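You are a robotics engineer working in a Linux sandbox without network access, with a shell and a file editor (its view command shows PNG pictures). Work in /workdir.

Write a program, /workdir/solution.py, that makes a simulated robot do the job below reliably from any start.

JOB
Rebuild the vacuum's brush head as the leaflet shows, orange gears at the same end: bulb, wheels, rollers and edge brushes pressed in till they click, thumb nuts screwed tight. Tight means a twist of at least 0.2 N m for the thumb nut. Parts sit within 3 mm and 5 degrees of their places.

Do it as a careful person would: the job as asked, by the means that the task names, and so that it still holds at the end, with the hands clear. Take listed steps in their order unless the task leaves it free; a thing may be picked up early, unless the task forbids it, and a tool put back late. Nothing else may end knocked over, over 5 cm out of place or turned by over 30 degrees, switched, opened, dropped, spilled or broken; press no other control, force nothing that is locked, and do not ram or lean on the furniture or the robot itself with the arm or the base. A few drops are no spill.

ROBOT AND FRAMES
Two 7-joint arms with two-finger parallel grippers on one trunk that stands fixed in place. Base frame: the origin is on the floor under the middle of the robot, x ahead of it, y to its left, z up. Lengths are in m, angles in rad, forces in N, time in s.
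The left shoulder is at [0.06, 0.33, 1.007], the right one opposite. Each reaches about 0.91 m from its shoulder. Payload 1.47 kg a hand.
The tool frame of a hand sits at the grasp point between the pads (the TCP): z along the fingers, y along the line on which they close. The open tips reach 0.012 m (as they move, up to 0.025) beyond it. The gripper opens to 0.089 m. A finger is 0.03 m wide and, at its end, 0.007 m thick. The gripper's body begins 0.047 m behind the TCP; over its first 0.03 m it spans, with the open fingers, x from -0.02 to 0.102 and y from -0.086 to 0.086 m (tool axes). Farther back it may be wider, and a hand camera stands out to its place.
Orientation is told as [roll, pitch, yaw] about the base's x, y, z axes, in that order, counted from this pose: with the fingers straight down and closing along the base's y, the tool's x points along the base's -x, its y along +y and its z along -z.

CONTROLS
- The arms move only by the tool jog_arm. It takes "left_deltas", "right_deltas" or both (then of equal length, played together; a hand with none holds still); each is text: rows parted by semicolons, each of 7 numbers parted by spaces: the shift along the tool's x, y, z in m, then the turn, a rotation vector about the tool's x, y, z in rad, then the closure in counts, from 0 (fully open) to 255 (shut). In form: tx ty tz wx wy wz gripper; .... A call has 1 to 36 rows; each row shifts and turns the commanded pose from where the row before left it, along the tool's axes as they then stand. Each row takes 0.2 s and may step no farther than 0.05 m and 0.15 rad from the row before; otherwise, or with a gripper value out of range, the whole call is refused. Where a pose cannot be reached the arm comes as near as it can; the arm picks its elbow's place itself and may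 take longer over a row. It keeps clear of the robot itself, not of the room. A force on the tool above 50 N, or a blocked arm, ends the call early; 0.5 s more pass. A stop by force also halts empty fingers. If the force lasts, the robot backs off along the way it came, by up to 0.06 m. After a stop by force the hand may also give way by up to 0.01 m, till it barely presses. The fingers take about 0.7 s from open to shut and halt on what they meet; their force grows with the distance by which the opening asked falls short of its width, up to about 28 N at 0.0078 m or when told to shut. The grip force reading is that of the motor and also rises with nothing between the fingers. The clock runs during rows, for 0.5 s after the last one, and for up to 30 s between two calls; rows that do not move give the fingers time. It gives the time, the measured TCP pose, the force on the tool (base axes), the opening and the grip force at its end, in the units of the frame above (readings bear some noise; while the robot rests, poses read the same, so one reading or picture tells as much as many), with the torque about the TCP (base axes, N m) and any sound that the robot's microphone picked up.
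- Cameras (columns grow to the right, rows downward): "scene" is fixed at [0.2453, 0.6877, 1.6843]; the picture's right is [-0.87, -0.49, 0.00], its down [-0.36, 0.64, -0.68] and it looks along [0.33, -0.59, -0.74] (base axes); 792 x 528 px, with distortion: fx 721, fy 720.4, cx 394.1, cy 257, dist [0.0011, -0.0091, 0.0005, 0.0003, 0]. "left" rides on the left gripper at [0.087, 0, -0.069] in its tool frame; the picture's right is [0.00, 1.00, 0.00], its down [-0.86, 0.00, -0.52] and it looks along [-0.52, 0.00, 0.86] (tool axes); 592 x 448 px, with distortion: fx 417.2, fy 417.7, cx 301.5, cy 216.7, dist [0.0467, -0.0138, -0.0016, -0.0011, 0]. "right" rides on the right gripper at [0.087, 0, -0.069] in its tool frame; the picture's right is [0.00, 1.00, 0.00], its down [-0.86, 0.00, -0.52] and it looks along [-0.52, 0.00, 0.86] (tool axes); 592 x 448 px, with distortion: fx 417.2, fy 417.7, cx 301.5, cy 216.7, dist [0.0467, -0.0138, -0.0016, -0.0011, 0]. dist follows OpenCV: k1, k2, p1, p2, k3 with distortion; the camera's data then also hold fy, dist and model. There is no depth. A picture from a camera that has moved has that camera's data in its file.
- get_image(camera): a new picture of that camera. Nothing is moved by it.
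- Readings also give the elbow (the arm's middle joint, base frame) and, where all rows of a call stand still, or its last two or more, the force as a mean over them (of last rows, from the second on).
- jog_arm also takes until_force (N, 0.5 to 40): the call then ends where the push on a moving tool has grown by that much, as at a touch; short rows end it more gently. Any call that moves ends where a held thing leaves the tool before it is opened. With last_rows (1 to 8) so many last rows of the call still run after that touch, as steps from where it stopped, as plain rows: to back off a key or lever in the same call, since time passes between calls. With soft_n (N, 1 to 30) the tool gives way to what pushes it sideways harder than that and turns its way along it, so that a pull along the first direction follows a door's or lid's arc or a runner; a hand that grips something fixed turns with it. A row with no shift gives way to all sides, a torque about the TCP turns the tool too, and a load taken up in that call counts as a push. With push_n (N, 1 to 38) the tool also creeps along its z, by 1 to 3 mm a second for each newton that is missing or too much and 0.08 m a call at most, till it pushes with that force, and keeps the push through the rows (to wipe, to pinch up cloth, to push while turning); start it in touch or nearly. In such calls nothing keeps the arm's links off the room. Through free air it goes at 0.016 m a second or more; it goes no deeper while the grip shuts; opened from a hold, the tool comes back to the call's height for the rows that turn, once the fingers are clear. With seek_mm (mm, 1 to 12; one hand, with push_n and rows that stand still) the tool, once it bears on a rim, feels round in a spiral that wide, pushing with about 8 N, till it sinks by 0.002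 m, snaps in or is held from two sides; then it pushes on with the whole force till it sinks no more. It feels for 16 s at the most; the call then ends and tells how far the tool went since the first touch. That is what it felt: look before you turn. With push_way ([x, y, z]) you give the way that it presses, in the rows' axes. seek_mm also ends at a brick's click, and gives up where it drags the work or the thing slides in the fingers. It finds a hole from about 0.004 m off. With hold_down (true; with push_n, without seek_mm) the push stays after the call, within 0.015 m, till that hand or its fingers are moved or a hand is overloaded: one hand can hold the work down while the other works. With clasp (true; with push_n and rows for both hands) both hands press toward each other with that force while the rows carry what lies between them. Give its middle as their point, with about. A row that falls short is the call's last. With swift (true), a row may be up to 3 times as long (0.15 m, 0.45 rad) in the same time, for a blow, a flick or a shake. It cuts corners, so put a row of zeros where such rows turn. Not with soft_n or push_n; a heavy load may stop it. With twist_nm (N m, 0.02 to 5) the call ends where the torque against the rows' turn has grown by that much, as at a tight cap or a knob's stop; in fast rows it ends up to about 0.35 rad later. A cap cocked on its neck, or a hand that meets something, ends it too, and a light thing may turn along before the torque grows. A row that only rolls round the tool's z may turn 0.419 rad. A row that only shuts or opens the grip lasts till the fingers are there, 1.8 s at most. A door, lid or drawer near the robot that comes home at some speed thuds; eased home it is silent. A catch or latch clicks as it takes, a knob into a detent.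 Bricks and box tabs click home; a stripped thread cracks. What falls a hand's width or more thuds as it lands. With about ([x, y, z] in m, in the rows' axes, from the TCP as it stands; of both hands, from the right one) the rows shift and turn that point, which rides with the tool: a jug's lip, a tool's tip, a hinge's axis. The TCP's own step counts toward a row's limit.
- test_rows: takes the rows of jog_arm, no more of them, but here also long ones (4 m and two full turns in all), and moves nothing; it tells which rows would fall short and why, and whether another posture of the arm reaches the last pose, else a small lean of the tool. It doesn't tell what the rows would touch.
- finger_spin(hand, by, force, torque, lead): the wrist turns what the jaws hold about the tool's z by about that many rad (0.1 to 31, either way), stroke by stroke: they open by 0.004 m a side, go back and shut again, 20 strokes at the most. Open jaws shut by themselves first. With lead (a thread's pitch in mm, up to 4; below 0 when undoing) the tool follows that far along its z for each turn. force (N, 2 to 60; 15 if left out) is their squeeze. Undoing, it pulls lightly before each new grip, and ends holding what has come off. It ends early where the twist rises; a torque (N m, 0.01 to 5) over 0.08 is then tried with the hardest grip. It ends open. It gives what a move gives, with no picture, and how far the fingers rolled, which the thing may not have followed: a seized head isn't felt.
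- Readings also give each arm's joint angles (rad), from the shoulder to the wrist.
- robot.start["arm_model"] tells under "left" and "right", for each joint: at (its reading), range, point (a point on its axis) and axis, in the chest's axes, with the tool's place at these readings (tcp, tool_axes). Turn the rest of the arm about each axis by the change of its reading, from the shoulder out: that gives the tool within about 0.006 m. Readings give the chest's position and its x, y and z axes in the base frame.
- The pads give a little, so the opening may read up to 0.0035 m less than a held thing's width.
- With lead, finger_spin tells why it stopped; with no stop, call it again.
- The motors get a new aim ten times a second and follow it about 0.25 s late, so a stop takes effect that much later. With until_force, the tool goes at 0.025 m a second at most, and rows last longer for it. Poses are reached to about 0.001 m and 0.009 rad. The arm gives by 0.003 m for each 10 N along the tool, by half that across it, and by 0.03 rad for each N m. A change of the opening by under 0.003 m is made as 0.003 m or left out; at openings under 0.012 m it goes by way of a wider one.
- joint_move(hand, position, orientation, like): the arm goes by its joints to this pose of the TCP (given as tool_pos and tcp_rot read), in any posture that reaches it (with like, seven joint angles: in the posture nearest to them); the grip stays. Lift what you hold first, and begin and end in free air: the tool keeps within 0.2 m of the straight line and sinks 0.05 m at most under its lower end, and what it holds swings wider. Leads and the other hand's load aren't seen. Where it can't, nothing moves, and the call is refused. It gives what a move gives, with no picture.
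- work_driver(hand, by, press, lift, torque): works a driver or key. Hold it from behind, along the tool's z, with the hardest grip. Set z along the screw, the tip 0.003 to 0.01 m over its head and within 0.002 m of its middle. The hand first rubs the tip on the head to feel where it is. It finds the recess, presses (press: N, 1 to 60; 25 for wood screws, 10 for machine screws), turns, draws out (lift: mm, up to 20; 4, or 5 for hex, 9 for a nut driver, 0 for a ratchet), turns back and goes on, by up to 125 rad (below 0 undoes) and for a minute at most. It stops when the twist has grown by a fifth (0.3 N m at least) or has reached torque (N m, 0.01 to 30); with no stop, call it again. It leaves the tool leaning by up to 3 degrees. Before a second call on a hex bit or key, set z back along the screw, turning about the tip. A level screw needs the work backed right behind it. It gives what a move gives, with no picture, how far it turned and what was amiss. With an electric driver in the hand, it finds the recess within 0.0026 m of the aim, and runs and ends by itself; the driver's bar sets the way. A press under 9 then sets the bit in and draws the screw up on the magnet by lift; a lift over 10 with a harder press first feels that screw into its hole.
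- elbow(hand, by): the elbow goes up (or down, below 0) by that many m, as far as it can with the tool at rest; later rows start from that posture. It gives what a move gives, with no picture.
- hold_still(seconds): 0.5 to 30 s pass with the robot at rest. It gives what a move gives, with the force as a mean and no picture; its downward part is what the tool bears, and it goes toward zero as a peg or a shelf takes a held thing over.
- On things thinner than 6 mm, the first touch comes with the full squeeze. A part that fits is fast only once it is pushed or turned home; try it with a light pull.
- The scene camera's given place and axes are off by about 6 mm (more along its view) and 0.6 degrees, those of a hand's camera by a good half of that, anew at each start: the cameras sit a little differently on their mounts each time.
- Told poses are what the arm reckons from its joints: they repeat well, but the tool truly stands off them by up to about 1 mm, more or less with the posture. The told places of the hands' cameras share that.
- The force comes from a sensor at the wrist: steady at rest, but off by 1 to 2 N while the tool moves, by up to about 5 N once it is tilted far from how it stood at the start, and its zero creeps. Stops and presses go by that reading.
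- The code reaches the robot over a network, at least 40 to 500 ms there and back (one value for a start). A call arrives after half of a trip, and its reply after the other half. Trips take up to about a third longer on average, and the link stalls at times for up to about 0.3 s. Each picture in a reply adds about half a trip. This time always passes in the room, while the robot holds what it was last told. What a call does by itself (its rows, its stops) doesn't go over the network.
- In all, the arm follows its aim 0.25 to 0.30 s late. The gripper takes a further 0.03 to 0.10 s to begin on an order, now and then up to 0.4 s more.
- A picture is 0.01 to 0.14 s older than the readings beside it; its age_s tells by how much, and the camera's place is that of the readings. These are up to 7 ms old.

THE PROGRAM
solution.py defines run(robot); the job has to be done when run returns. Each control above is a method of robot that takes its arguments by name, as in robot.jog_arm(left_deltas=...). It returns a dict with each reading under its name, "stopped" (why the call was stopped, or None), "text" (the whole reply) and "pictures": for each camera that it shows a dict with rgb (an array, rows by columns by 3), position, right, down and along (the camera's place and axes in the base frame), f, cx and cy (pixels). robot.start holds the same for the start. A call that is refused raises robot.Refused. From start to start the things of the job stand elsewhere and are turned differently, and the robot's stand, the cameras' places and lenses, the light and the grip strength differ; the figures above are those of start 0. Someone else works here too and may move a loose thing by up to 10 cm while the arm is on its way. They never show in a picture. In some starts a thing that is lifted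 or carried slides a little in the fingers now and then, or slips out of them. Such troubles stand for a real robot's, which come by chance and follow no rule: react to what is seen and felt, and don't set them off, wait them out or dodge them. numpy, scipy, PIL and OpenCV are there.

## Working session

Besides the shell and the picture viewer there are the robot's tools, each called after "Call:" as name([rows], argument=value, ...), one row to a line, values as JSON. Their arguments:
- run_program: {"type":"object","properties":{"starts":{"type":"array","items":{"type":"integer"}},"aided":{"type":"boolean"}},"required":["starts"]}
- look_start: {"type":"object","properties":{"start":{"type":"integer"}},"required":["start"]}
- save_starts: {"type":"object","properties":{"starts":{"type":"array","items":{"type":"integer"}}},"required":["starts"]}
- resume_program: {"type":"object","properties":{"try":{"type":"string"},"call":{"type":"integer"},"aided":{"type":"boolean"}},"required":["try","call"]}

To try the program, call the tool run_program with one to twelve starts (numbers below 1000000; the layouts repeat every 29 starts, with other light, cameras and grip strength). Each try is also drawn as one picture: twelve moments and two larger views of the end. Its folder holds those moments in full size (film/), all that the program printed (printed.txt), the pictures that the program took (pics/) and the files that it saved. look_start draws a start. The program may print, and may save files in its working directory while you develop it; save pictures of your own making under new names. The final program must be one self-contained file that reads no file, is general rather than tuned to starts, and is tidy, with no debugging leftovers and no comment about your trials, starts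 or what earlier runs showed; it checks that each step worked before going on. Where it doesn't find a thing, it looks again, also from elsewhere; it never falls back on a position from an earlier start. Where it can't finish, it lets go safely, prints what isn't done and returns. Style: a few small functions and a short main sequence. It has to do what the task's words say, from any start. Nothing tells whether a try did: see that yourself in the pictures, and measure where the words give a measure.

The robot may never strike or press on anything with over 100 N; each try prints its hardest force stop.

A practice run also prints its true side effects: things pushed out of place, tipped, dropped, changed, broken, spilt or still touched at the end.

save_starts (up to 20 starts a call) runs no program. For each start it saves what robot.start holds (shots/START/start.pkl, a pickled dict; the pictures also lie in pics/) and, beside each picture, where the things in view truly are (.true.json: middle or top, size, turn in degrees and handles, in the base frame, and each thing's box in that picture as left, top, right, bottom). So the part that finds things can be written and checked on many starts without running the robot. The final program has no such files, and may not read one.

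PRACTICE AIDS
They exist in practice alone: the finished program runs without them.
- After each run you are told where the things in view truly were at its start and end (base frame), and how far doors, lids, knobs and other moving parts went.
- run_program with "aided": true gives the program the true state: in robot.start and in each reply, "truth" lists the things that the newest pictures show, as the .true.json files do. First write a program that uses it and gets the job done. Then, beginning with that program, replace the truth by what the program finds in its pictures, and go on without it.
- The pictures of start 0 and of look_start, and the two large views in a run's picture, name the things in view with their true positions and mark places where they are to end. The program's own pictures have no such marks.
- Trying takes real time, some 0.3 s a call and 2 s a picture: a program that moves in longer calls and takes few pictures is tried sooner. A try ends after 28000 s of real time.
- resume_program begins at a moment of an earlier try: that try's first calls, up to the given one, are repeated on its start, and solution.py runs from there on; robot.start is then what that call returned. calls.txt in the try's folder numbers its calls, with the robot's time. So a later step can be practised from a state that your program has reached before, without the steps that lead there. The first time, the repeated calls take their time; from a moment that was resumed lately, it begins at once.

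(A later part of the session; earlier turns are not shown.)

```bash
cd /workdir && wc -l src/*.py dev/*.py && cat src/a_geom.py src/b_things.py
```

```text
  214 src/a_geom.py
  113 src/b_things.py
  167 src/c_view.py
  116 src/d_arm.py
  139 src/e_bench.py
   86 src/f_drag.py
   68 dev/ba.py
   70 dev/base.py
   57 dev/base2.py
   17 dev/cam.py
   43 dev/crop.py
   25 dev/ex1.py
   40 dev/ex2.py
   33 dev/ex3.py
   11 dev/ex4.py
   15 dev/ex5.py
   17 dev/fake.py
   16 dev/lay.py
   15 dev/lay2.py
   24 dev/lg.py
   37 dev/logwrap.py
   68 dev/mf1.py
   69 dev/mf2.py
   15 dev/modelfit.py
   45 dev/models0.py
   22 dev/models1.py
   16 dev/mont.py
   16 dev/off.py
 1574 total
import functools
import itertools
from collections import namedtuple

import cv2
import numpy as np
from scipy import ndimage
from scipy.spatial.transform import Rotation

MM = 1e-3
TABLE = 0.75                                 # height of the table top
DOWN = np.diag([-1.0, 1.0, -1.0, 1.0])       # a hand with its fingers straight down
X, Y, Z = range(3)


class Trouble(Exception):
    """A step did not work out."""


# ---------------------------------------------------------------- poses (4 x 4, metres)

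def shift(x=0.0, y=0.0, z=0.0):
    pose = np.eye(4)
    pose[:3, 3] = x, y, z
    return pose


def turn(x=0.0, y=0.0, z=0.0):
    pose = np.eye(4)
    pose[:3, :3] = cv2.Rodrigues(np.array([x, y, z], float))[0]
    return pose


def at(x=0.0, y=0.0, z=0.0, yaw=0.0):
    """A pose from millimetres and degrees."""
    return shift(x * MM, y * MM, z * MM) @ turn(z=np.radians(yaw))


def nudge(pose, step):
    """A pose shifted, and turned about its own origin, along the axes that it is given in."""
    return shift(*pose[:3, 3] + step[:3]) @ turn(*step[3:]) @ shift(*-pose[:3, 3]) @ pose


def steps(pose):
    return np.r_[pose[:3, 3], Rotation.from_matrix(pose[:3, :3]).as_rotvec()]


def inv(pose):
    return np.linalg.inv(pose)


def carry(pose, points):
    return np.asarray(points) @ pose[:3, :3].T + pose[:3, 3]


def yaw_of(pose):
    return np.arctan2(pose[1, 0], pose[0, 0])


def raised(pose, by):
    return shift(z=by) @ pose


def apart(a, b):
    """The distance and the angle between two poses."""
    return np.linalg.norm(steps(inv(a) @ b).reshape(2, 3), axis=1)


def wrap(angle):
    return (angle + np.pi) % (2 * np.pi) - np.pi


def unit(vectors):
    return vectors / np.maximum(np.linalg.norm(vectors, axis=-1, keepdims=True), 1e-12)


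# ---------------------------------------------------------------- shapes (given in mm)

def box(x, y, z):
    """A box from three ranges; a single number means that far to either side."""
    return [("box", np.array([(-r, r) if np.isscalar(r) else sorted(r) for r in (x, y, z)]).T * MM)]


def rod(axis, span, radius, centre=(0, 0, 0), rims=True):
    span = (-span, span) if np.isscalar(span) else span
    middle = np.array(centre, float)
    middle[axis] = np.mean(span)
    return [("rod", (axis, middle * MM, radius * MM, np.ptp(span) / 2 * MM, rims))]


def ball(centre, radius):
    return [("ball", (np.array(centre) * MM, radius * MM))]


def pocket(x, y, half_x, half_y, z, wall):
    """Four walls round an opening."""
    return [solid for s in (-1, 1) for solid in
            box((x + s * half_x, x + s * (half_x + wall)), (y - half_y - wall, y + half_y + wall), z)
            + box((x - half_x, x + half_x), (y + s * half_y, y + s * (half_y + wall)), z)]


def forks(x, y, apart, half_y, notch, z):
    """Two notched plates for an axle; z is their foot, the notch's floor and their top."""
    return [solid for px in (x - apart, x + apart) for solid in
            box((px - 1.5, px + 1.5), (y - half_y, y + half_y), z[:2])
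            + box((px - 1.5, px + 1.5), (y - half_y, y - notch), z[1:])
            + box((px - 1.5, px + 1.5), (y + notch, y + half_y), z[1:])]


def spread(length, pitch):
    count = max(int(length / pitch + 0.637), 1)
    return (np.arange(count) + 0.5) / count


class Shape:
    """Boxes, rods and balls: gives points on their outlines and tells what they hide."""

    def __init__(self, solids, pitch=2.0):
        self.pitch = pitch * MM
        self.boxes = np.array([s for kind, s in solids if kind == "box"]).reshape(-1, 2, 3)
        self.rods = [s for kind, s in solids if kind == "rod"]
        self.balls = [s for kind, s in solids if kind == "ball"]
        edges = [np.zeros((0, 6))] + [self.box_edges(*b) for b in self.boxes]
        self.edges = np.vstack(edges + [self.rod_rims(*r[:4]) for r in self.rods if r[4]])
        self.skin = np.unique(np.vstack([self.outline(eye)[:, :3] for eye in np.r_[np.eye(3), 1 - np.eye(3), [[1, 1, -1]]]]), axis=0)
        self.radius = np.linalg.norm(self.skin, axis=1).max()

    def box_edges(self, low, high):
        edges = []
        for axis, a, b in itertools.product(range(3), (low, high), (low, high)):
            along = low[axis] + spread(high[axis] - low[axis], self.pitch) * (high[axis] - low[axis])
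            edge = np.zeros((len(along), 6))
            edge[:, axis], edge[:, axis + 3] = along, 1
            edge[:, (axis + 1) % 3], edge[:, (axis + 2) % 3] = a[(axis + 1) % 3], b[(axis + 2) % 3]
            sides = np.delete(np.eye(3), axis, 0) * 0.05 * MM
            filled = sum(self.holds(edge[:, :3] + s @ sides) * 1 for s in np.array([[1, 1], [1, -1], [-1, 1], [-1, -1]]))
            edges.append(edge[filled % 2 == 1])         # seams within a flat face don't show
        return np.vstack(edges)

    def holds(self, points):
        return ((points[:, None] > self.boxes[:, 0]) & (points[:, None] < self.boxes[:, 1])).all(2).any(1)

    def circle(self, middle, radius, u, v):
        angle = 2 * np.pi * spread(max(2 * np.pi * radius, 8 * self.pitch), self.pitch)[:, None]
        return np.c_[middle + radius * (np.cos(angle) * u + np.sin(angle) * v), np.cos(angle) * v - np.sin(angle) * u]

    def rod_rims(self, axis, middle, radius, half):
        along, u, v = np.roll(np.eye(3), -axis, 0)
        return np.vstack([self.circle(middle + s * half * along, radius, u, v) for s in (-1, 1)])

    def outline(self, eye):
        """Rows of point and tangent on all edges, with the silhouettes seen from eye."""
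        lines = [self.edges]
        for axis, middle, radius, half, _ in self.rods:
            along = np.eye(3)[axis]
            out = (eye - middle) * (1 - along)
            cos = min(radius / max(np.linalg.norm(out), 1e-9), 1)
            line = middle + (2 * spread(2 * half, self.pitch)[:, None] - 1) * half * along
            for side in (-1, 1):
                normal = cos * unit(out) + side * np.sqrt(1 - cos ** 2) * np.cross(along, unit(out))
                lines.append(np.c_[line + radius * normal, np.tile(along, (len(line), 1))])
        for middle, radius in self.balls:
            sight = unit(eye - middle)
            u = unit(np.cross(sight, [0.6, 0.8, 0]))
            lines.append(self.circle(middle, radius, u, np.cross(sight, u)))
        return np.vstack(lines)

    def distance(self, points):
        """How far each point is from the shape (below 0 inside)."""
        beyond = [np.maximum(self.boxes[:, 0] - points[:, None], points[:, None] - self.boxes[:, 1])]
        for axis, middle, radius, half, _ in self.rods:
            out = np.linalg.norm(np.delete(points - middle, axis, 1), axis=1) - radius
            beyond.append(np.c_[out, np.abs(points - middle)[:, axis] - half, out * 0 - 1][:, None])
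        for middle, radius in self.balls:
            beyond.append(np.c_[np.linalg.norm(points - middle, axis=1) - radius, -np.ones((len(points), 2))][:, None])
        beyond = np.hstack(beyond)
        return (np.linalg.norm(np.maximum(beyond, 0), axis=2) + np.minimum(beyond.max(2), 0)).min(1)

    def hides(self, points, eye):
        """Which of the points lie behind the shape, seen from eye."""
        skin, ray = 0.1 * MM, eye - points + 1e-9

        def slab(low, high, start, way):
            a, b = (low - start) / way, (high - start) / way
            return np.minimum(a, b), np.maximum(a, b)

        def round_span(start, way, radius):
            a, b = (way * way).sum(1), (start * way).sum(1)
            gap = b * b - a * ((start * start).sum(1) - radius ** 2)
            root = np.sqrt(np.abs(gap)) * np.sign(gap)
            return (-b - root) / a, (-b + root) / a

        enter, leave = slab(self.boxes[:, 0] + skin, self.boxes[:, 1] - skin, points[:, None], ray[:, None])
        hidden = (np.maximum(enter.max(2), 0) < np.minimum(leave.min(2), 1)).any(1)
        for axis, middle, radius, half, _ in self.rods:
            across, start = 1 - np.eye(3)[axis], points - middle
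            a, b = round_span(start * across, ray * across, radius - skin)
            c, d = slab(skin - half, half - skin, start[:, axis], ray[:, axis])
            hidden |= np.maximum(np.maximum(a, c), 0) < np.minimum(np.minimum(b, d), 1)
        for middle, radius in self.balls:
            a, b = round_span(points - middle, ray, radius - skin)
            hidden |= np.maximum(a, 0) < b
        return hidden


def gap(shape, pose, things):
    """The least distance from a shape to any of the things, told up to 2 cm."""
    least = 0.02
    for thing in things:
        relative = inv(pose) @ thing.pose
        for solid, points in (shape, carry(relative, thing.shape.skin)), (thing.shape, carry(inv(relative), shape.skin)):
            near = ((points > solid.skin.min(0) - least) & (points < solid.skin.max(0) + least)).all(1)
            least = solid.distance(points[near]).min(initial=least)
    return least


# ---------------------------------------------------------------- the things of the job
# Millimetres. In the shell, x runs to the gears' end, y to the rear wheels and z up.

def mirrored(half):
    return half(-1) + half(1)


def tray(half_x, half_y):
    return box(half_x, half_y, (0, 4)) + pocket(0, 0, half_x - 3, half_y - 3, (4, 10.7), 3)


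SHELL = (box(140, 95, (0, 4.2)) + box(140, (92, 95), (4, 44)) + box((-83.2, -16.8), (25.7, 34.3), (4, 15))
         + pocket(50, 26, 36.3, 19.3, (4, 18), 2.6) + rod(Z, (4, 13.6), 8.9, (0, -69, 0))
         + forks(102, -1.1, 7.5, 7.7, 3.25, (4, 22, 31.6))
         + mirrored(lambda s: box((s * 137, s * 140), 95, (4, 44)) + box((s * 46.4, s * 140), (-95, -92), (4, 44))
                    + box((s * 46.4, s * 55), (-87.8, -84.8), (4, 44)) + box((s * 52.2, s * 55), (-95, -84.8), (4, 44))
                    + box((s * 140, s * 144), 85, (5, 19.6)) + pocket(s * 119, -33, 7, 14, (4, 20), 2.6)
                    + forks(s * 115, 67, 9.5, 7.7, 3.25, (4, 39.4, 48.3))
                    + rod(Z, (4, 44), 7.2, (s * 50, 73, 0)) + rod(Z, (44, 59), 3.1, (s * 50, 73, 0))))
DRIVE_TRAY = (tray(125, 165) + pocket(72.5, 10, 30.6, 1.4, (4, 12.4), 2.8) + pocket(47.5, 62, 52, 2, (4, 12.4), 2.8)
              + pocket(38.5, 128.5, 35.3, 18.7, (4, 12.4), 2.8) + rod(Z, (4, 11.4), 8.9, (-17.5, 0, 0))
              + forks(-22.5, -64.6, 7.5, 7.5, 3.2, (4, 20.5, 26.4))
              + mirrored(lambda s: pocket(65 + s * 27.5, -55, 6.5, 13.5, (4, 12.4), 2.8)
                         + forks(40 + s * 37.5, -124.6, 9.4, 7.6, 3.2, (4, 26.2, 32.6))
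                         + box((-93, -77), (s * 114.3, s * 117.3), (4, 24))))
SOLE_TRAY = (tray(149.6, 161.8) + pocket(0, -71.7, 61, 2.6, (4, 12.3), 2.5)
             + mirrored(lambda s: forks(s * 105, -79.5, 14.4, 5.5, 2.7, (4, 13.7, 18.9))
                        + box((s * 76, s * 84), (-22, 138), (4, 12))))
PLATE = (box(140.2, (-95.2, -54.9), (0, 3)) + box(140.2, (-11.1, 41.2), (0, 3)) + box(97.2, (41, 69.8), (0, 3))
         + box(97.2, (76.3, 95.2), (0, 3)) + box(46.8, (41, 95.2), (0, 3)) + pocket(0, 3, 60.8, 2.7, (3, 13), 2.9)
         + mirrored(lambda s: box((s * 110.9, s * 140.2), (-95.2, 41.2), (0, 3)) + box((s * 53.2, s * 97.2), (41, 95.2), (0, 3))
                    + pocket(s * 127, -33.1, 7.1, 15.6, (3, 12.2), 2.9) + forks(s * 75, -75, 14.5, 6.4, 2.8, (3, 10.4, 16.6))))
BOARD = box(30, 0.9, 18.7) + mirrored(lambda s: box((s * 15, s * 25), (-2.8, -0.9), 7))
BULB = rod(Z, (1, 8.8), 7.2, rims=False) + ball((0, 0, 8.8), 7.2) + ball((0, 0, 1), 7.2) + rod(Z, (-16, -5), 5)
IDLER = rod(X, 5.2, 15.1) + rod(X, 11.8, 2.4)
BLOCK = box(6.1, 13.1, (-20, 10.2)) + mirrored(lambda s: box(6.1, (s * 4.8, s * 13.1), (10.2, 20)))
MOTOR = rod(X, (-35, -27.3), 18.3) + rod(X, (-27.3, 34.6), 18.1) + rod(X, (34.6, 45.4), 2) + rod(X, (45.4, 56), 9.6)
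LENS = box(51.2, 1.6, 20)
ROLL = rod(X, (-108, 97.5), 16.2) + rod(X, (97.5, 108.7), 17) + rod(X, 123.5, 3.7)
WHEEL = rod(X, 6.6, 22.4) + rod(X, 7, 12.8) + rod(X, 12.8, 2.5)
NUT = rod(Z, 6, 13) + rod(Z, (5.9, 6.05), 2.6)
ROLLER = rod(X, 11.9, 8.2) + rod(X, 17.8, 1.8)
SQUEEGEE = box(59.8, 2, 10.5)
BRUSH = box(5.7, 14.7, (-9.3, 6.3)) + box(3.8, 12.6, (6.3, 9.7))


class Frame:
    """A pose that rides on another frame, or stands by itself."""

    def __init__(self, base=None, local=np.eye(4)):
        self.base, self.local = base, local

    @property
    def ground(self):
        return np.eye(4) if self.base is None else self.base.pose

    @property
    def pose(self):
        return self.ground @ self.local

    def put(self, pose, base):
        self.base = base
        self.local = inv(self.ground) @ pose

    def rides_on(self, frame):
        return self is frame or (self.base is not None and self.base.rides_on(frame))


class Thing(Frame):
    """A frame with a shape. A loose one may be anywhere on its base; height is how far above that it stands."""

    def __init__(self, name, solids, base, local=np.eye(4), loose=True):
        super().__init__(base, local)
        self.name, self.shape, self.loose = name, Shape(solids), loose


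# The fingers close along the part's y, turned by yaw, on that width, with their tips at that height over the spot.
Grip = namedtuple("Grip", "yaw width tips spot", defaults=[(0, 0, 0)])


class Part(Thing):
    """A thing with its seat, the turns about z that leave it the same, and the ways to hold it."""

    def __init__(self, name, solids, base, local, seat, grips, turns=(0, 180), loose=False, clicks=False):
        super().__init__(name, solids, base, local, loose)
        self.seat, self.grips, self.turns, self.clicks = seat, grips, turns, clicks


def parts_in_order(shell, drive, sole):
    """The parts in the order of the leaflet's steps."""
    both, any_turn = (1, -1), range(0, 360, 20)
    plate = Part("sole plate", PLATE, sole, at(0, 58, 12.3), Frame(shell, at(z=44)), [Grip(0, 11.2, 1.5, (0, 3, 3))], [0], loose=True)
    return [
        Part("circuit board", BOARD, drive, at(72.5, 10, 23), Frame(shell, at(-50, 30, 23)), [Grip(0, 1.8, 6)], [0]),
        Part("bulb", BULB, drive, at(-17.5, 0, 20.2), Frame(shell, at(0, -69, 20.2)), [Grip(0, 14.2, -2)], any_turn, clicks=True),
        Part("idler gear", IDLER, drive, at(-22.5, -64.6, 23), Frame(shell, at(102, -1.1, 24.4)), [Grip(0, 30, -4.5)]),
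        *[Part("bearing block", BLOCK, drive, at(65 + s * 27.5, -55, 24.1), Frame(shell, at(s * 119, -33, 24.2)),
               [Grip(90, 12.2, 5)]) for s in both],
        Part("motor", MOTOR, drive, at(38.5, 128.5, 22), Frame(shell, at(50, 26, 22.2)), [Grip(0, 36.2, -3)], [0]),
        Part("lens", LENS, drive, at(47.5, 62, 24.1), Frame(shell, at(0, -90, 24.2)), [Grip(0, 3.2, 4)]),
        Part("brush roll", ROLL, drive, at(-85, 0, 27.8, 90), Frame(shell, at(0, -33, 38)), [Grip(0, 33, -6)], [0]),
        *[Part("rear wheel", WHEEL, drive, at(40 + s * 37.5, -124.6, 28.9), Frame(shell, at(s * 115, 67, 41.9)),
               [Grip(90, 13.6, 10)], clicks=True) for s in both],
        plate,
        *[Part("thumb nut", NUT, sole, at(z=10.2), Frame(shell, at(s * 50, 73, 53)), [Grip(0, 26, -3.5)], any_turn, loose=True)
          for s in both],
        *[Part("front roller", ROLLER, sole, at(s * 105, -79.5, 15.6), Frame(plate, at(s * 75, -75, 12.2)),
               [Grip(0, 16.4, -4)], clicks=True) for s in both],
        Part("squeegee", SQUEEGEE, sole, at(0, -71.7, 14.3), Frame(plate, at(0, 3, 13.5)), [Grip(0, 4, 1.5)]),
        *[Part("edge brush", BRUSH, sole, at(z=13.3), Frame(plate, at(s * 127, -33.1, 12.3)),
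               [Grip(0, 29.4, 1), Grip(90, 11.4, 1)], loose=True, clicks=True) for s in both]]
```

```bash
cd /workdir && cat src/c_view.py src/d_arm.py
```

```text
# ---------------------------------------------------------------- pictures and model fitting

MOUNT = np.array([[0, -0.856, -0.517, 0.0867],       # a hand's camera in its tool frame
                  [1, 0, 0, 0],
                  [0, -0.517, 0.856, -0.0692],
                  [0, 0, 0, 1.0]])


def tip_reach(opening):
    """How far the finger tips stand beyond the TCP."""
    return np.interp(opening, [0, 0.02, 0.04, 0.06, 0.075, 0.089], [0.025, 0.0249, 0.0237, 0.0209, 0.0173, 0.012])


@functools.cache
def hand_shape(opening_mm, grown=0):
    """The fingers, the gripper with its camera and the wrist, in the tool frame."""
    inner, tip = opening_mm / 2 - grown, tip_reach(opening_mm * MM) / MM + grown
    sections = [(10, 7, 0, 6), (13, 7, 6, 12), (15.5, 7, 12, 18), (16, 14, 18, 37), (20, 31, 37, 80)]
    fingers = mirrored(lambda s: [solid for wide, thick, start, end in sections for solid in
                                  box(wide + grown, (s * inner, s * (inner + thick + 2 * grown)), (tip - end, tip - start))])
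    body = box((-20, 50), 86, (-77, -47)) + box((50, 102), 50, (-95, -47)) + rod(Z, (-250, -77), 48)
    return Shape(fingers) if grown else Shape(fingers + body, pitch=3)


class View:
    """A picture with its camera's lens and pose, and the hand that is in the way."""

    def __init__(self, picture, mount, tool, opening):
        self.focal = np.array([picture["f"], picture.get("fy", picture["f"])])
        self.centre = np.array([picture["cx"], picture["cy"]])
        self.dist = np.array(picture.get("dist", np.zeros(5)), float)
        self.mount, self.tool, self.fingers = mount, tool, hand_shape(round(opening / MM), grown=1)
        tones = np.log(cv2.GaussianBlur(picture["rgb"].astype(np.float32), (0, 0), 0.8) + 12)
        grey = tones.mean(2, keepdims=True)
        self.tones = np.dstack([grey, cv2.GaussianBlur(tones - grey, (0, 0), 0.7) * 1.3])
        dx, dy = (cv2.Sobel(self.tones, cv2.CV_32F, *order, scale=1 / 8) for order in ((1, 0), (0, 1)))
        strength = (dx * dx + dy * dy).sum(2, keepdims=True) + 0.04 ** 2
        self.grain = np.dstack([(dx * dx - dy * dy).sum(2), 2 * (dx * dy).sum(2)]) / strength

    @property
    def camera(self):
        return self.tool @ self.mount.local

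    def pixels(self, points):
        x, y, z = carry(inv(self.camera), points).T
        x, y = (np.array([x, y]) / np.maximum(z, 1e-3)).clip(-1.2, 1.2)
        (k1, k2, p1, p2, k3), r = self.dist, x * x + y * y
        radial = 1 + r * (k1 + r * (k2 + r * k3))
        return self.centre + self.focal * np.c_[x * radial + 2 * p1 * x * y + p2 * (r + 2 * x * x),
                                                y * radial + 2 * p2 * x * y + p1 * (r + 2 * y * y)]

    def pixel_size(self, point):
        return np.linalg.norm(point - self.camera[:3, 3], axis=-1) / self.focal[0]

    def outline(self, thing, scene, most=600, framed=True):
        """Points on a thing's outline (in its own frame) that the scene leaves in sight, with normals in the picture."""
        pose = thing.pose
        lines = thing.shape.outline((inv(pose) @ self.camera)[:3, 3])
        lines = lines[np.unique(np.linspace(0, len(lines) - 1, most).astype(int))]
        points = carry(pose, lines[:, :3])
        pixels = self.pixels(points)
        way = self.pixels(carry(pose, lines[:, :3] + lines[:, 3:] * MM)) - pixels
        keep = np.linalg.norm(way, axis=1) * self.pixel_size(points) > 0.3 * MM
        screens = [(other.shape, other.pose) for other in scene]
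        if framed:
            keep &= ((pixels > 4) & (pixels < np.array(self.tones.shape[1::-1]) - 5)).all(1)
            screens.append((self.fingers, self.tool))
        for shape, place in screens:
            back = inv(place)
            keep[keep] = ~shape.hides(carry(back, points[keep]), (back @ self.camera)[:3, 3])
        return lines[keep, :3], unit(way[keep, ::-1] * [1, -1])

    def nearest_edges(self, pixels, normals, reach):
        """The offset to the likeliest edge along each normal, and how clear that edge is (0 to 1)."""
        offsets = np.arange(-reach - 0.5, reach + 0.6, 0.5)

        def tones(out, aside):
            return sample(self.tones, (pixels + aside * normals[:, ::-1] * [1, -1])[:, None] + (offsets + out)[:, None] * normals[:, None])

        contrast = np.linalg.norm(sum(tones(0.7, aside) - tones(-0.7, aside) for aside in (-1.5, 0, 1.5)), axis=2) / 4.2
        before, middle, after = contrast[:, :-2], contrast[:, 1:-1], contrast[:, 2:]
        clear = (middle >= before) * (middle > after) * middle ** 2 / (middle ** 2 + 0.05 ** 2)
        best = np.arange(len(pixels)), (clear * np.exp(-(offsets[1:-1] / reach) ** 2)).argmax(1)
        bend = np.maximum(2 * middle - before - after, 1e-9)[best]
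        return offsets[1:-1][best[1]] + (0.25 * (after - before)[best] / bend).clip(-0.5, 0.5), clear[best]


def sample(image, pixels):
    return cv2.remap(image, pixels.astype(np.float32), None, cv2.INTER_LINEAR)


def doubled(normals):
    """Directions at twice the angle, so that opposite ones are alike; a view's grain is told in this way."""
    return np.c_[normals[:, 0] ** 2 - normals[:, 1] ** 2, 2 * normals[:, 0] * normals[:, 1]]


def traces(views, shown, scene, **options):
    found = [(view, thing, *view.outline(thing, scene, **options)) for view in views for thing in shown]
    return [trace for trace in found if len(trace[2])]


def support(views, shown, scene):
    """How well the pictures' edges bear out the outlines of these things: near 0 by chance, 1 at best."""
    votes = [(sample(view.grain, view.pixels(carry(thing.pose, points))[None])[0] * doubled(normals)).sum(1)
             for view, thing, points, normals in traces(views, shown, scene)]
    return sum(v.sum() for v in votes) / (sum(map(len, votes)) + 5)


def fit(views, shown, scene, free, reaches=(4, 3, 2.5, 2, 2)):
    """Move the free frames till the shown things' outlines lie on the pictures' edges.

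    free tells for each frame how far it may be off (in mm and degrees, along the axes of what it rides on).
    """
    stiffness = np.concatenate([np.array(slack) * np.repeat([MM, np.pi / 180], 3) + 1e-6 for slack in free.values()]) ** -2
    moved, outlines = np.zeros(len(stiffness)), traces(views, shown, scene)
    for reach in reaches:
        normal_matrix, pull = np.diag(stiffness), -stiffness * moved
        for view, thing, points, normals in outlines:
            points, camera = carry(thing.pose, points), view.camera
            offsets, clear = view.nearest_edges(view.pixels(points), normals, reach)
            local = carry(inv(camera), points)
            push = np.c_[normals, -(normals * local[:, :2]).sum(1) / local[:, 2]] * view.focal[0] / local[:, 2:] @ camera[:3, :3].T
            slopes = []
            for frame in free:
                sign, axes, pose = (-1, view.tool, camera) if frame is view.mount else (thing.rides_on(frame), frame.ground, frame.pose)
                slopes += [sign * push @ axes[:3, :3], sign * np.cross(points - pose[:3, 3], push) @ axes[:3, :3]]
            slopes, weights = np.hstack(slopes), 0.3 * clear / (1 + (offsets / (0.35 * reach)) ** 2) ** 2
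            normal_matrix += slopes.T @ (slopes * weights[:, None])
            pull += slopes.T @ (weights * offsets)
        step = np.linalg.solve(normal_matrix, pull)
        moved += step
        for frame, part in zip(free, step.reshape(-1, 6)):
            frame.local = nudge(frame.local, part)


def search(views, frame, shown, span, sweep, cell, axis=Z, count=1):
    """The likeliest local poses of a frame that may have slid by span in the plane across axis, and turned by sweep."""
    start, axes = frame.local, np.roll(frame.ground[:3, :3], 2 - axis, 1)
    origin = frame.pose[:3, 3]
    radius = max(np.linalg.norm(thing.pose[:3, 3] - origin) + thing.shape.radius for thing in shown)
    slide, rim = int(span / cell + 0.99), int(radius / cell) + 1
    plane = (np.mgrid[:2 * (slide + rim) + 1, :2 * (slide + rim) + 1].transpose(1, 2, 0) - slide - rim) * cell @ axes[:, :2].T + origin
    grains = {view: cv2.GaussianBlur(view.grain, (0, 0), max(0.5 * cell / view.pixel_size(origin), 0.5)) for view in views}
    angles = np.linspace(-sweep, sweep, 2 * int(sweep * radius / cell / 1.5 + 0.99) + 1)
    scores, layers = np.zeros((len(angles), 2 * slide + 1, 2 * slide + 1), np.float32), {}
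    for score, angle in zip(scores, angles):
        frame.local = nudge(start, np.eye(6)[3 + axis] * angle)
        total = 10
        for view in views:
            outlines = traces([view], shown, shown, most=int(500 / len(shown) ** 0.5), framed=span < 0.03)
            for _, thing, points, normals in outlines:
                cells = np.rint((carry(thing.pose, points) - origin) @ axes / cell).astype(int) + [rim, rim, 0]
                total += len(cells)
                for (i, j, k), way in zip(cells, doubled(normals).astype(np.float32)):
                    if (view, k) not in layers:
                        pixels = view.pixels((plane + k * cell * axes[:, 2]).reshape(-1, 3)).reshape(*plane.shape[:2], 2)
                        layers[view, k] = sample(grains[view], pixels).transpose(2, 0, 1).copy()
                    window = layers[view, k][:, i:i + 2 * slide + 1, j:j + 2 * slide + 1]
                    score += window[0] * way[0] + window[1] * way[1]
        score /= total
    frame.local = start
    peaks = np.argwhere(scores == ndimage.maximum_filter(scores, 7))
    peaks = peaks[np.argsort(-scores[tuple(peaks.T)])[:count]]
    return [nudge(start, np.r_[np.roll([(i - slide) * cell, (j - slide) * cell, 0], axis - 2), np.eye(3)[axis] * angles[a]])
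            for a, i, j in peaks]


# ---------------------------------------------------------------- arms

HOVER = TABLE + 0.145        # at this height of the TCP, a held part clears everything on the table


def hand_pose(point, yaw, lean=(0, 0)):
    """A hand turned by yaw (at pi its camera is on the far side), then leant by a level rotation vector."""
    return shift(*point) @ turn(*lean) @ turn(z=yaw) @ DOWN


def lean_of(pose):
    axis = np.cross([0, 0, -1.0], pose[:3, 2])
    return unit(axis)[:2] * np.arctan2(np.linalg.norm(axis), -pose[2, 2])


class Arm(Frame):
    """One arm with its gripper and camera; as a frame, it is the measured tool pose."""

    def __init__(self, robot, side):
        super().__init__()
        self.robot, self.side, self.sign = robot, side, 1 if side == "left" else -1
        model, chest = robot.start["arm_model"][side], np.array(robot.start["chest position"])
        self.zero, self.limits = np.array(model["at"]), np.array(model["range"])
        self.pivots, self.axes = np.array(model["point"]) + chest, unit(np.array(model["axis"], float))
        self.zero_tool = shift(*(chest + model["tcp"])) @ turn(*Rotation.from_matrix(np.array(model["tool_axes"]).T).as_rotvec())
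        self.shoulder = chest + [0.06, self.sign * 0.33, 0]
        self.mount = Frame(local=MOUNT)
        self.home = hand_pose([0.42, self.sign * 0.42, TABLE + 0.23], np.pi)
        self.closure = 0
        self.note(robot.start)
        self.aim = self.pose

    def note(self, reply):
        self.reply = reply
        self.local = shift(*self.read("tool_pos")) @ turn(*Rotation.from_euler("xyz", self.read("tcp_rot")).as_rotvec()) @ DOWN

    def read(self, name):
        return self.reply[f"{self.side}_{name}"]

    def bearing(self, pose):
        return np.arctan2(*(pose[:3, 3] - self.shoulder)[1::-1])

    def heading(self, pose):
        """The hand's yaw, counted so that the wrist's stop is never crossed between two headings."""
        yaw = yaw_of(turn(*-lean_of(pose)) @ pose @ DOWN)
        return self.bearing(pose) + (yaw - self.bearing(pose)) % (2 * np.pi)

    def posture(self, pose):
        """The joint angles for a pose with the elbow up, or None where it is not within easy reach."""
        bearing = self.bearing(pose)
        angles = np.array([-self.sign * bearing, 0.6, 0, 1.5, 0, 0.9, self.sign * (self.heading(pose) - bearing - np.pi)])
        for _ in range(20):
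            link, axes, pivots = np.eye(4), [], []
            for axis, pivot, angle in zip(self.axes, self.pivots, angles - self.zero):
                axes.append(link[:3, :3] @ axis)
                pivots.append(carry(link, pivot))
                link = link @ shift(*pivot) @ turn(*axis * angle) @ shift(*-pivot)
            tool = link @ self.zero_tool
            miss = np.r_[(pose - tool)[:3, 3], steps(pose @ inv(tool))[3:], -angles[2]]
            if np.abs(miss).max() < 1e-3:
                within = (angles > self.limits[:, 0] + 0.1).all() and (angles < self.limits[:, 1] - 0.1).all()
                return angles if within and angles[3] > 0.62 and abs(angles[6]) < 2.8 else None
            slopes = np.vstack([np.cross(axes, tool[:3, 3] - pivots).T, np.transpose(axes), np.eye(7)[2]])
            step = np.linalg.solve(slopes.T @ slopes + 1e-4 * np.eye(7), slopes.T @ miss)
            angles += step / max(1, 2 * np.abs(step).max())
        return None

    def reaches(self, *poses):
        return all(self.posture(pose) is not None for pose in poses)

    def settle(self, pose):
        """Go through free air to a pose, taking the elbow-up posture."""
        self.note(self.robot.joint_move(hand=self.side, position=pose[:3, 3].tolist(), like=self.posture(pose).tolist(),
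                                        orientation=Rotation.from_matrix((pose @ DOWN)[:3, :3]).as_euler("xyz").tolist()))
        self.aim = pose

    def between(self, start, goal, pace):
        a, b = (np.r_[pose[:3, 3], self.heading(pose), lean_of(pose)] for pose in (start, goal))
        size = max(np.linalg.norm((b - a)[:3]) / pace, (abs(b[3] - a[3]) + np.linalg.norm((b - a)[4:])) / 0.14)
        return [hand_pose(c[:3], c[3], c[4:]) for c in np.linspace(a, b, int(size + 1.999))[1:]]

    def move(self, *goals, pace=0.045, opening=None, **options):
        """Go through these poses; tells whether the last one was reached without a stop."""
        if opening is not None:
            self.closure = round(255 * np.clip(1 - opening / 0.089, 0, 1))
        path = [self.aim]
        for goal in goals:
            path += self.between(path[-1], goal, pace)
        path += path * (len(path) == 1)
        for first in range(0, len(path) - 1, 36):
            leg = path[first:first + 37]
            rows = ";".join(" ".join(f"{x:.6f}" for x in steps(inv(a) @ b)) + f" {self.closure}" for a, b in zip(leg, leg[1:]))
            self.note(self.robot.jog_arm(**{f"{self.side}_deltas": rows}, **options))
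            if self.reply["stopped"] or any("out of reach" in key for key in self.reply):
                self.aim = self.pose
                return False
            self.aim = leg[-1]
        return True

    def travel(self, goal, opening=None):
        """Go up, across and down to a pose."""
        self.move(*[raised(pose, max(HOVER - pose[2, 3], 0)) for pose in (self.aim, goal)], goal, opening=opening)
        if apart(self.pose, goal)[0] > 0.01:
            raise Trouble(f"the {self.side} arm was stopped on its way: {self.reply['stopped']}")

    def park(self):
        if apart(self.aim, self.home)[0] > 0.01:
            self.travel(self.home)
            if abs(self.read("joint angles")[2]) > 0.25:
                self.settle(self.home)

    def look(self):
        picture = self.robot.get_image(camera=self.side)["pictures"][self.side]
        return View(picture, self.mount, self.pose, self.read("gripper_width"))
```

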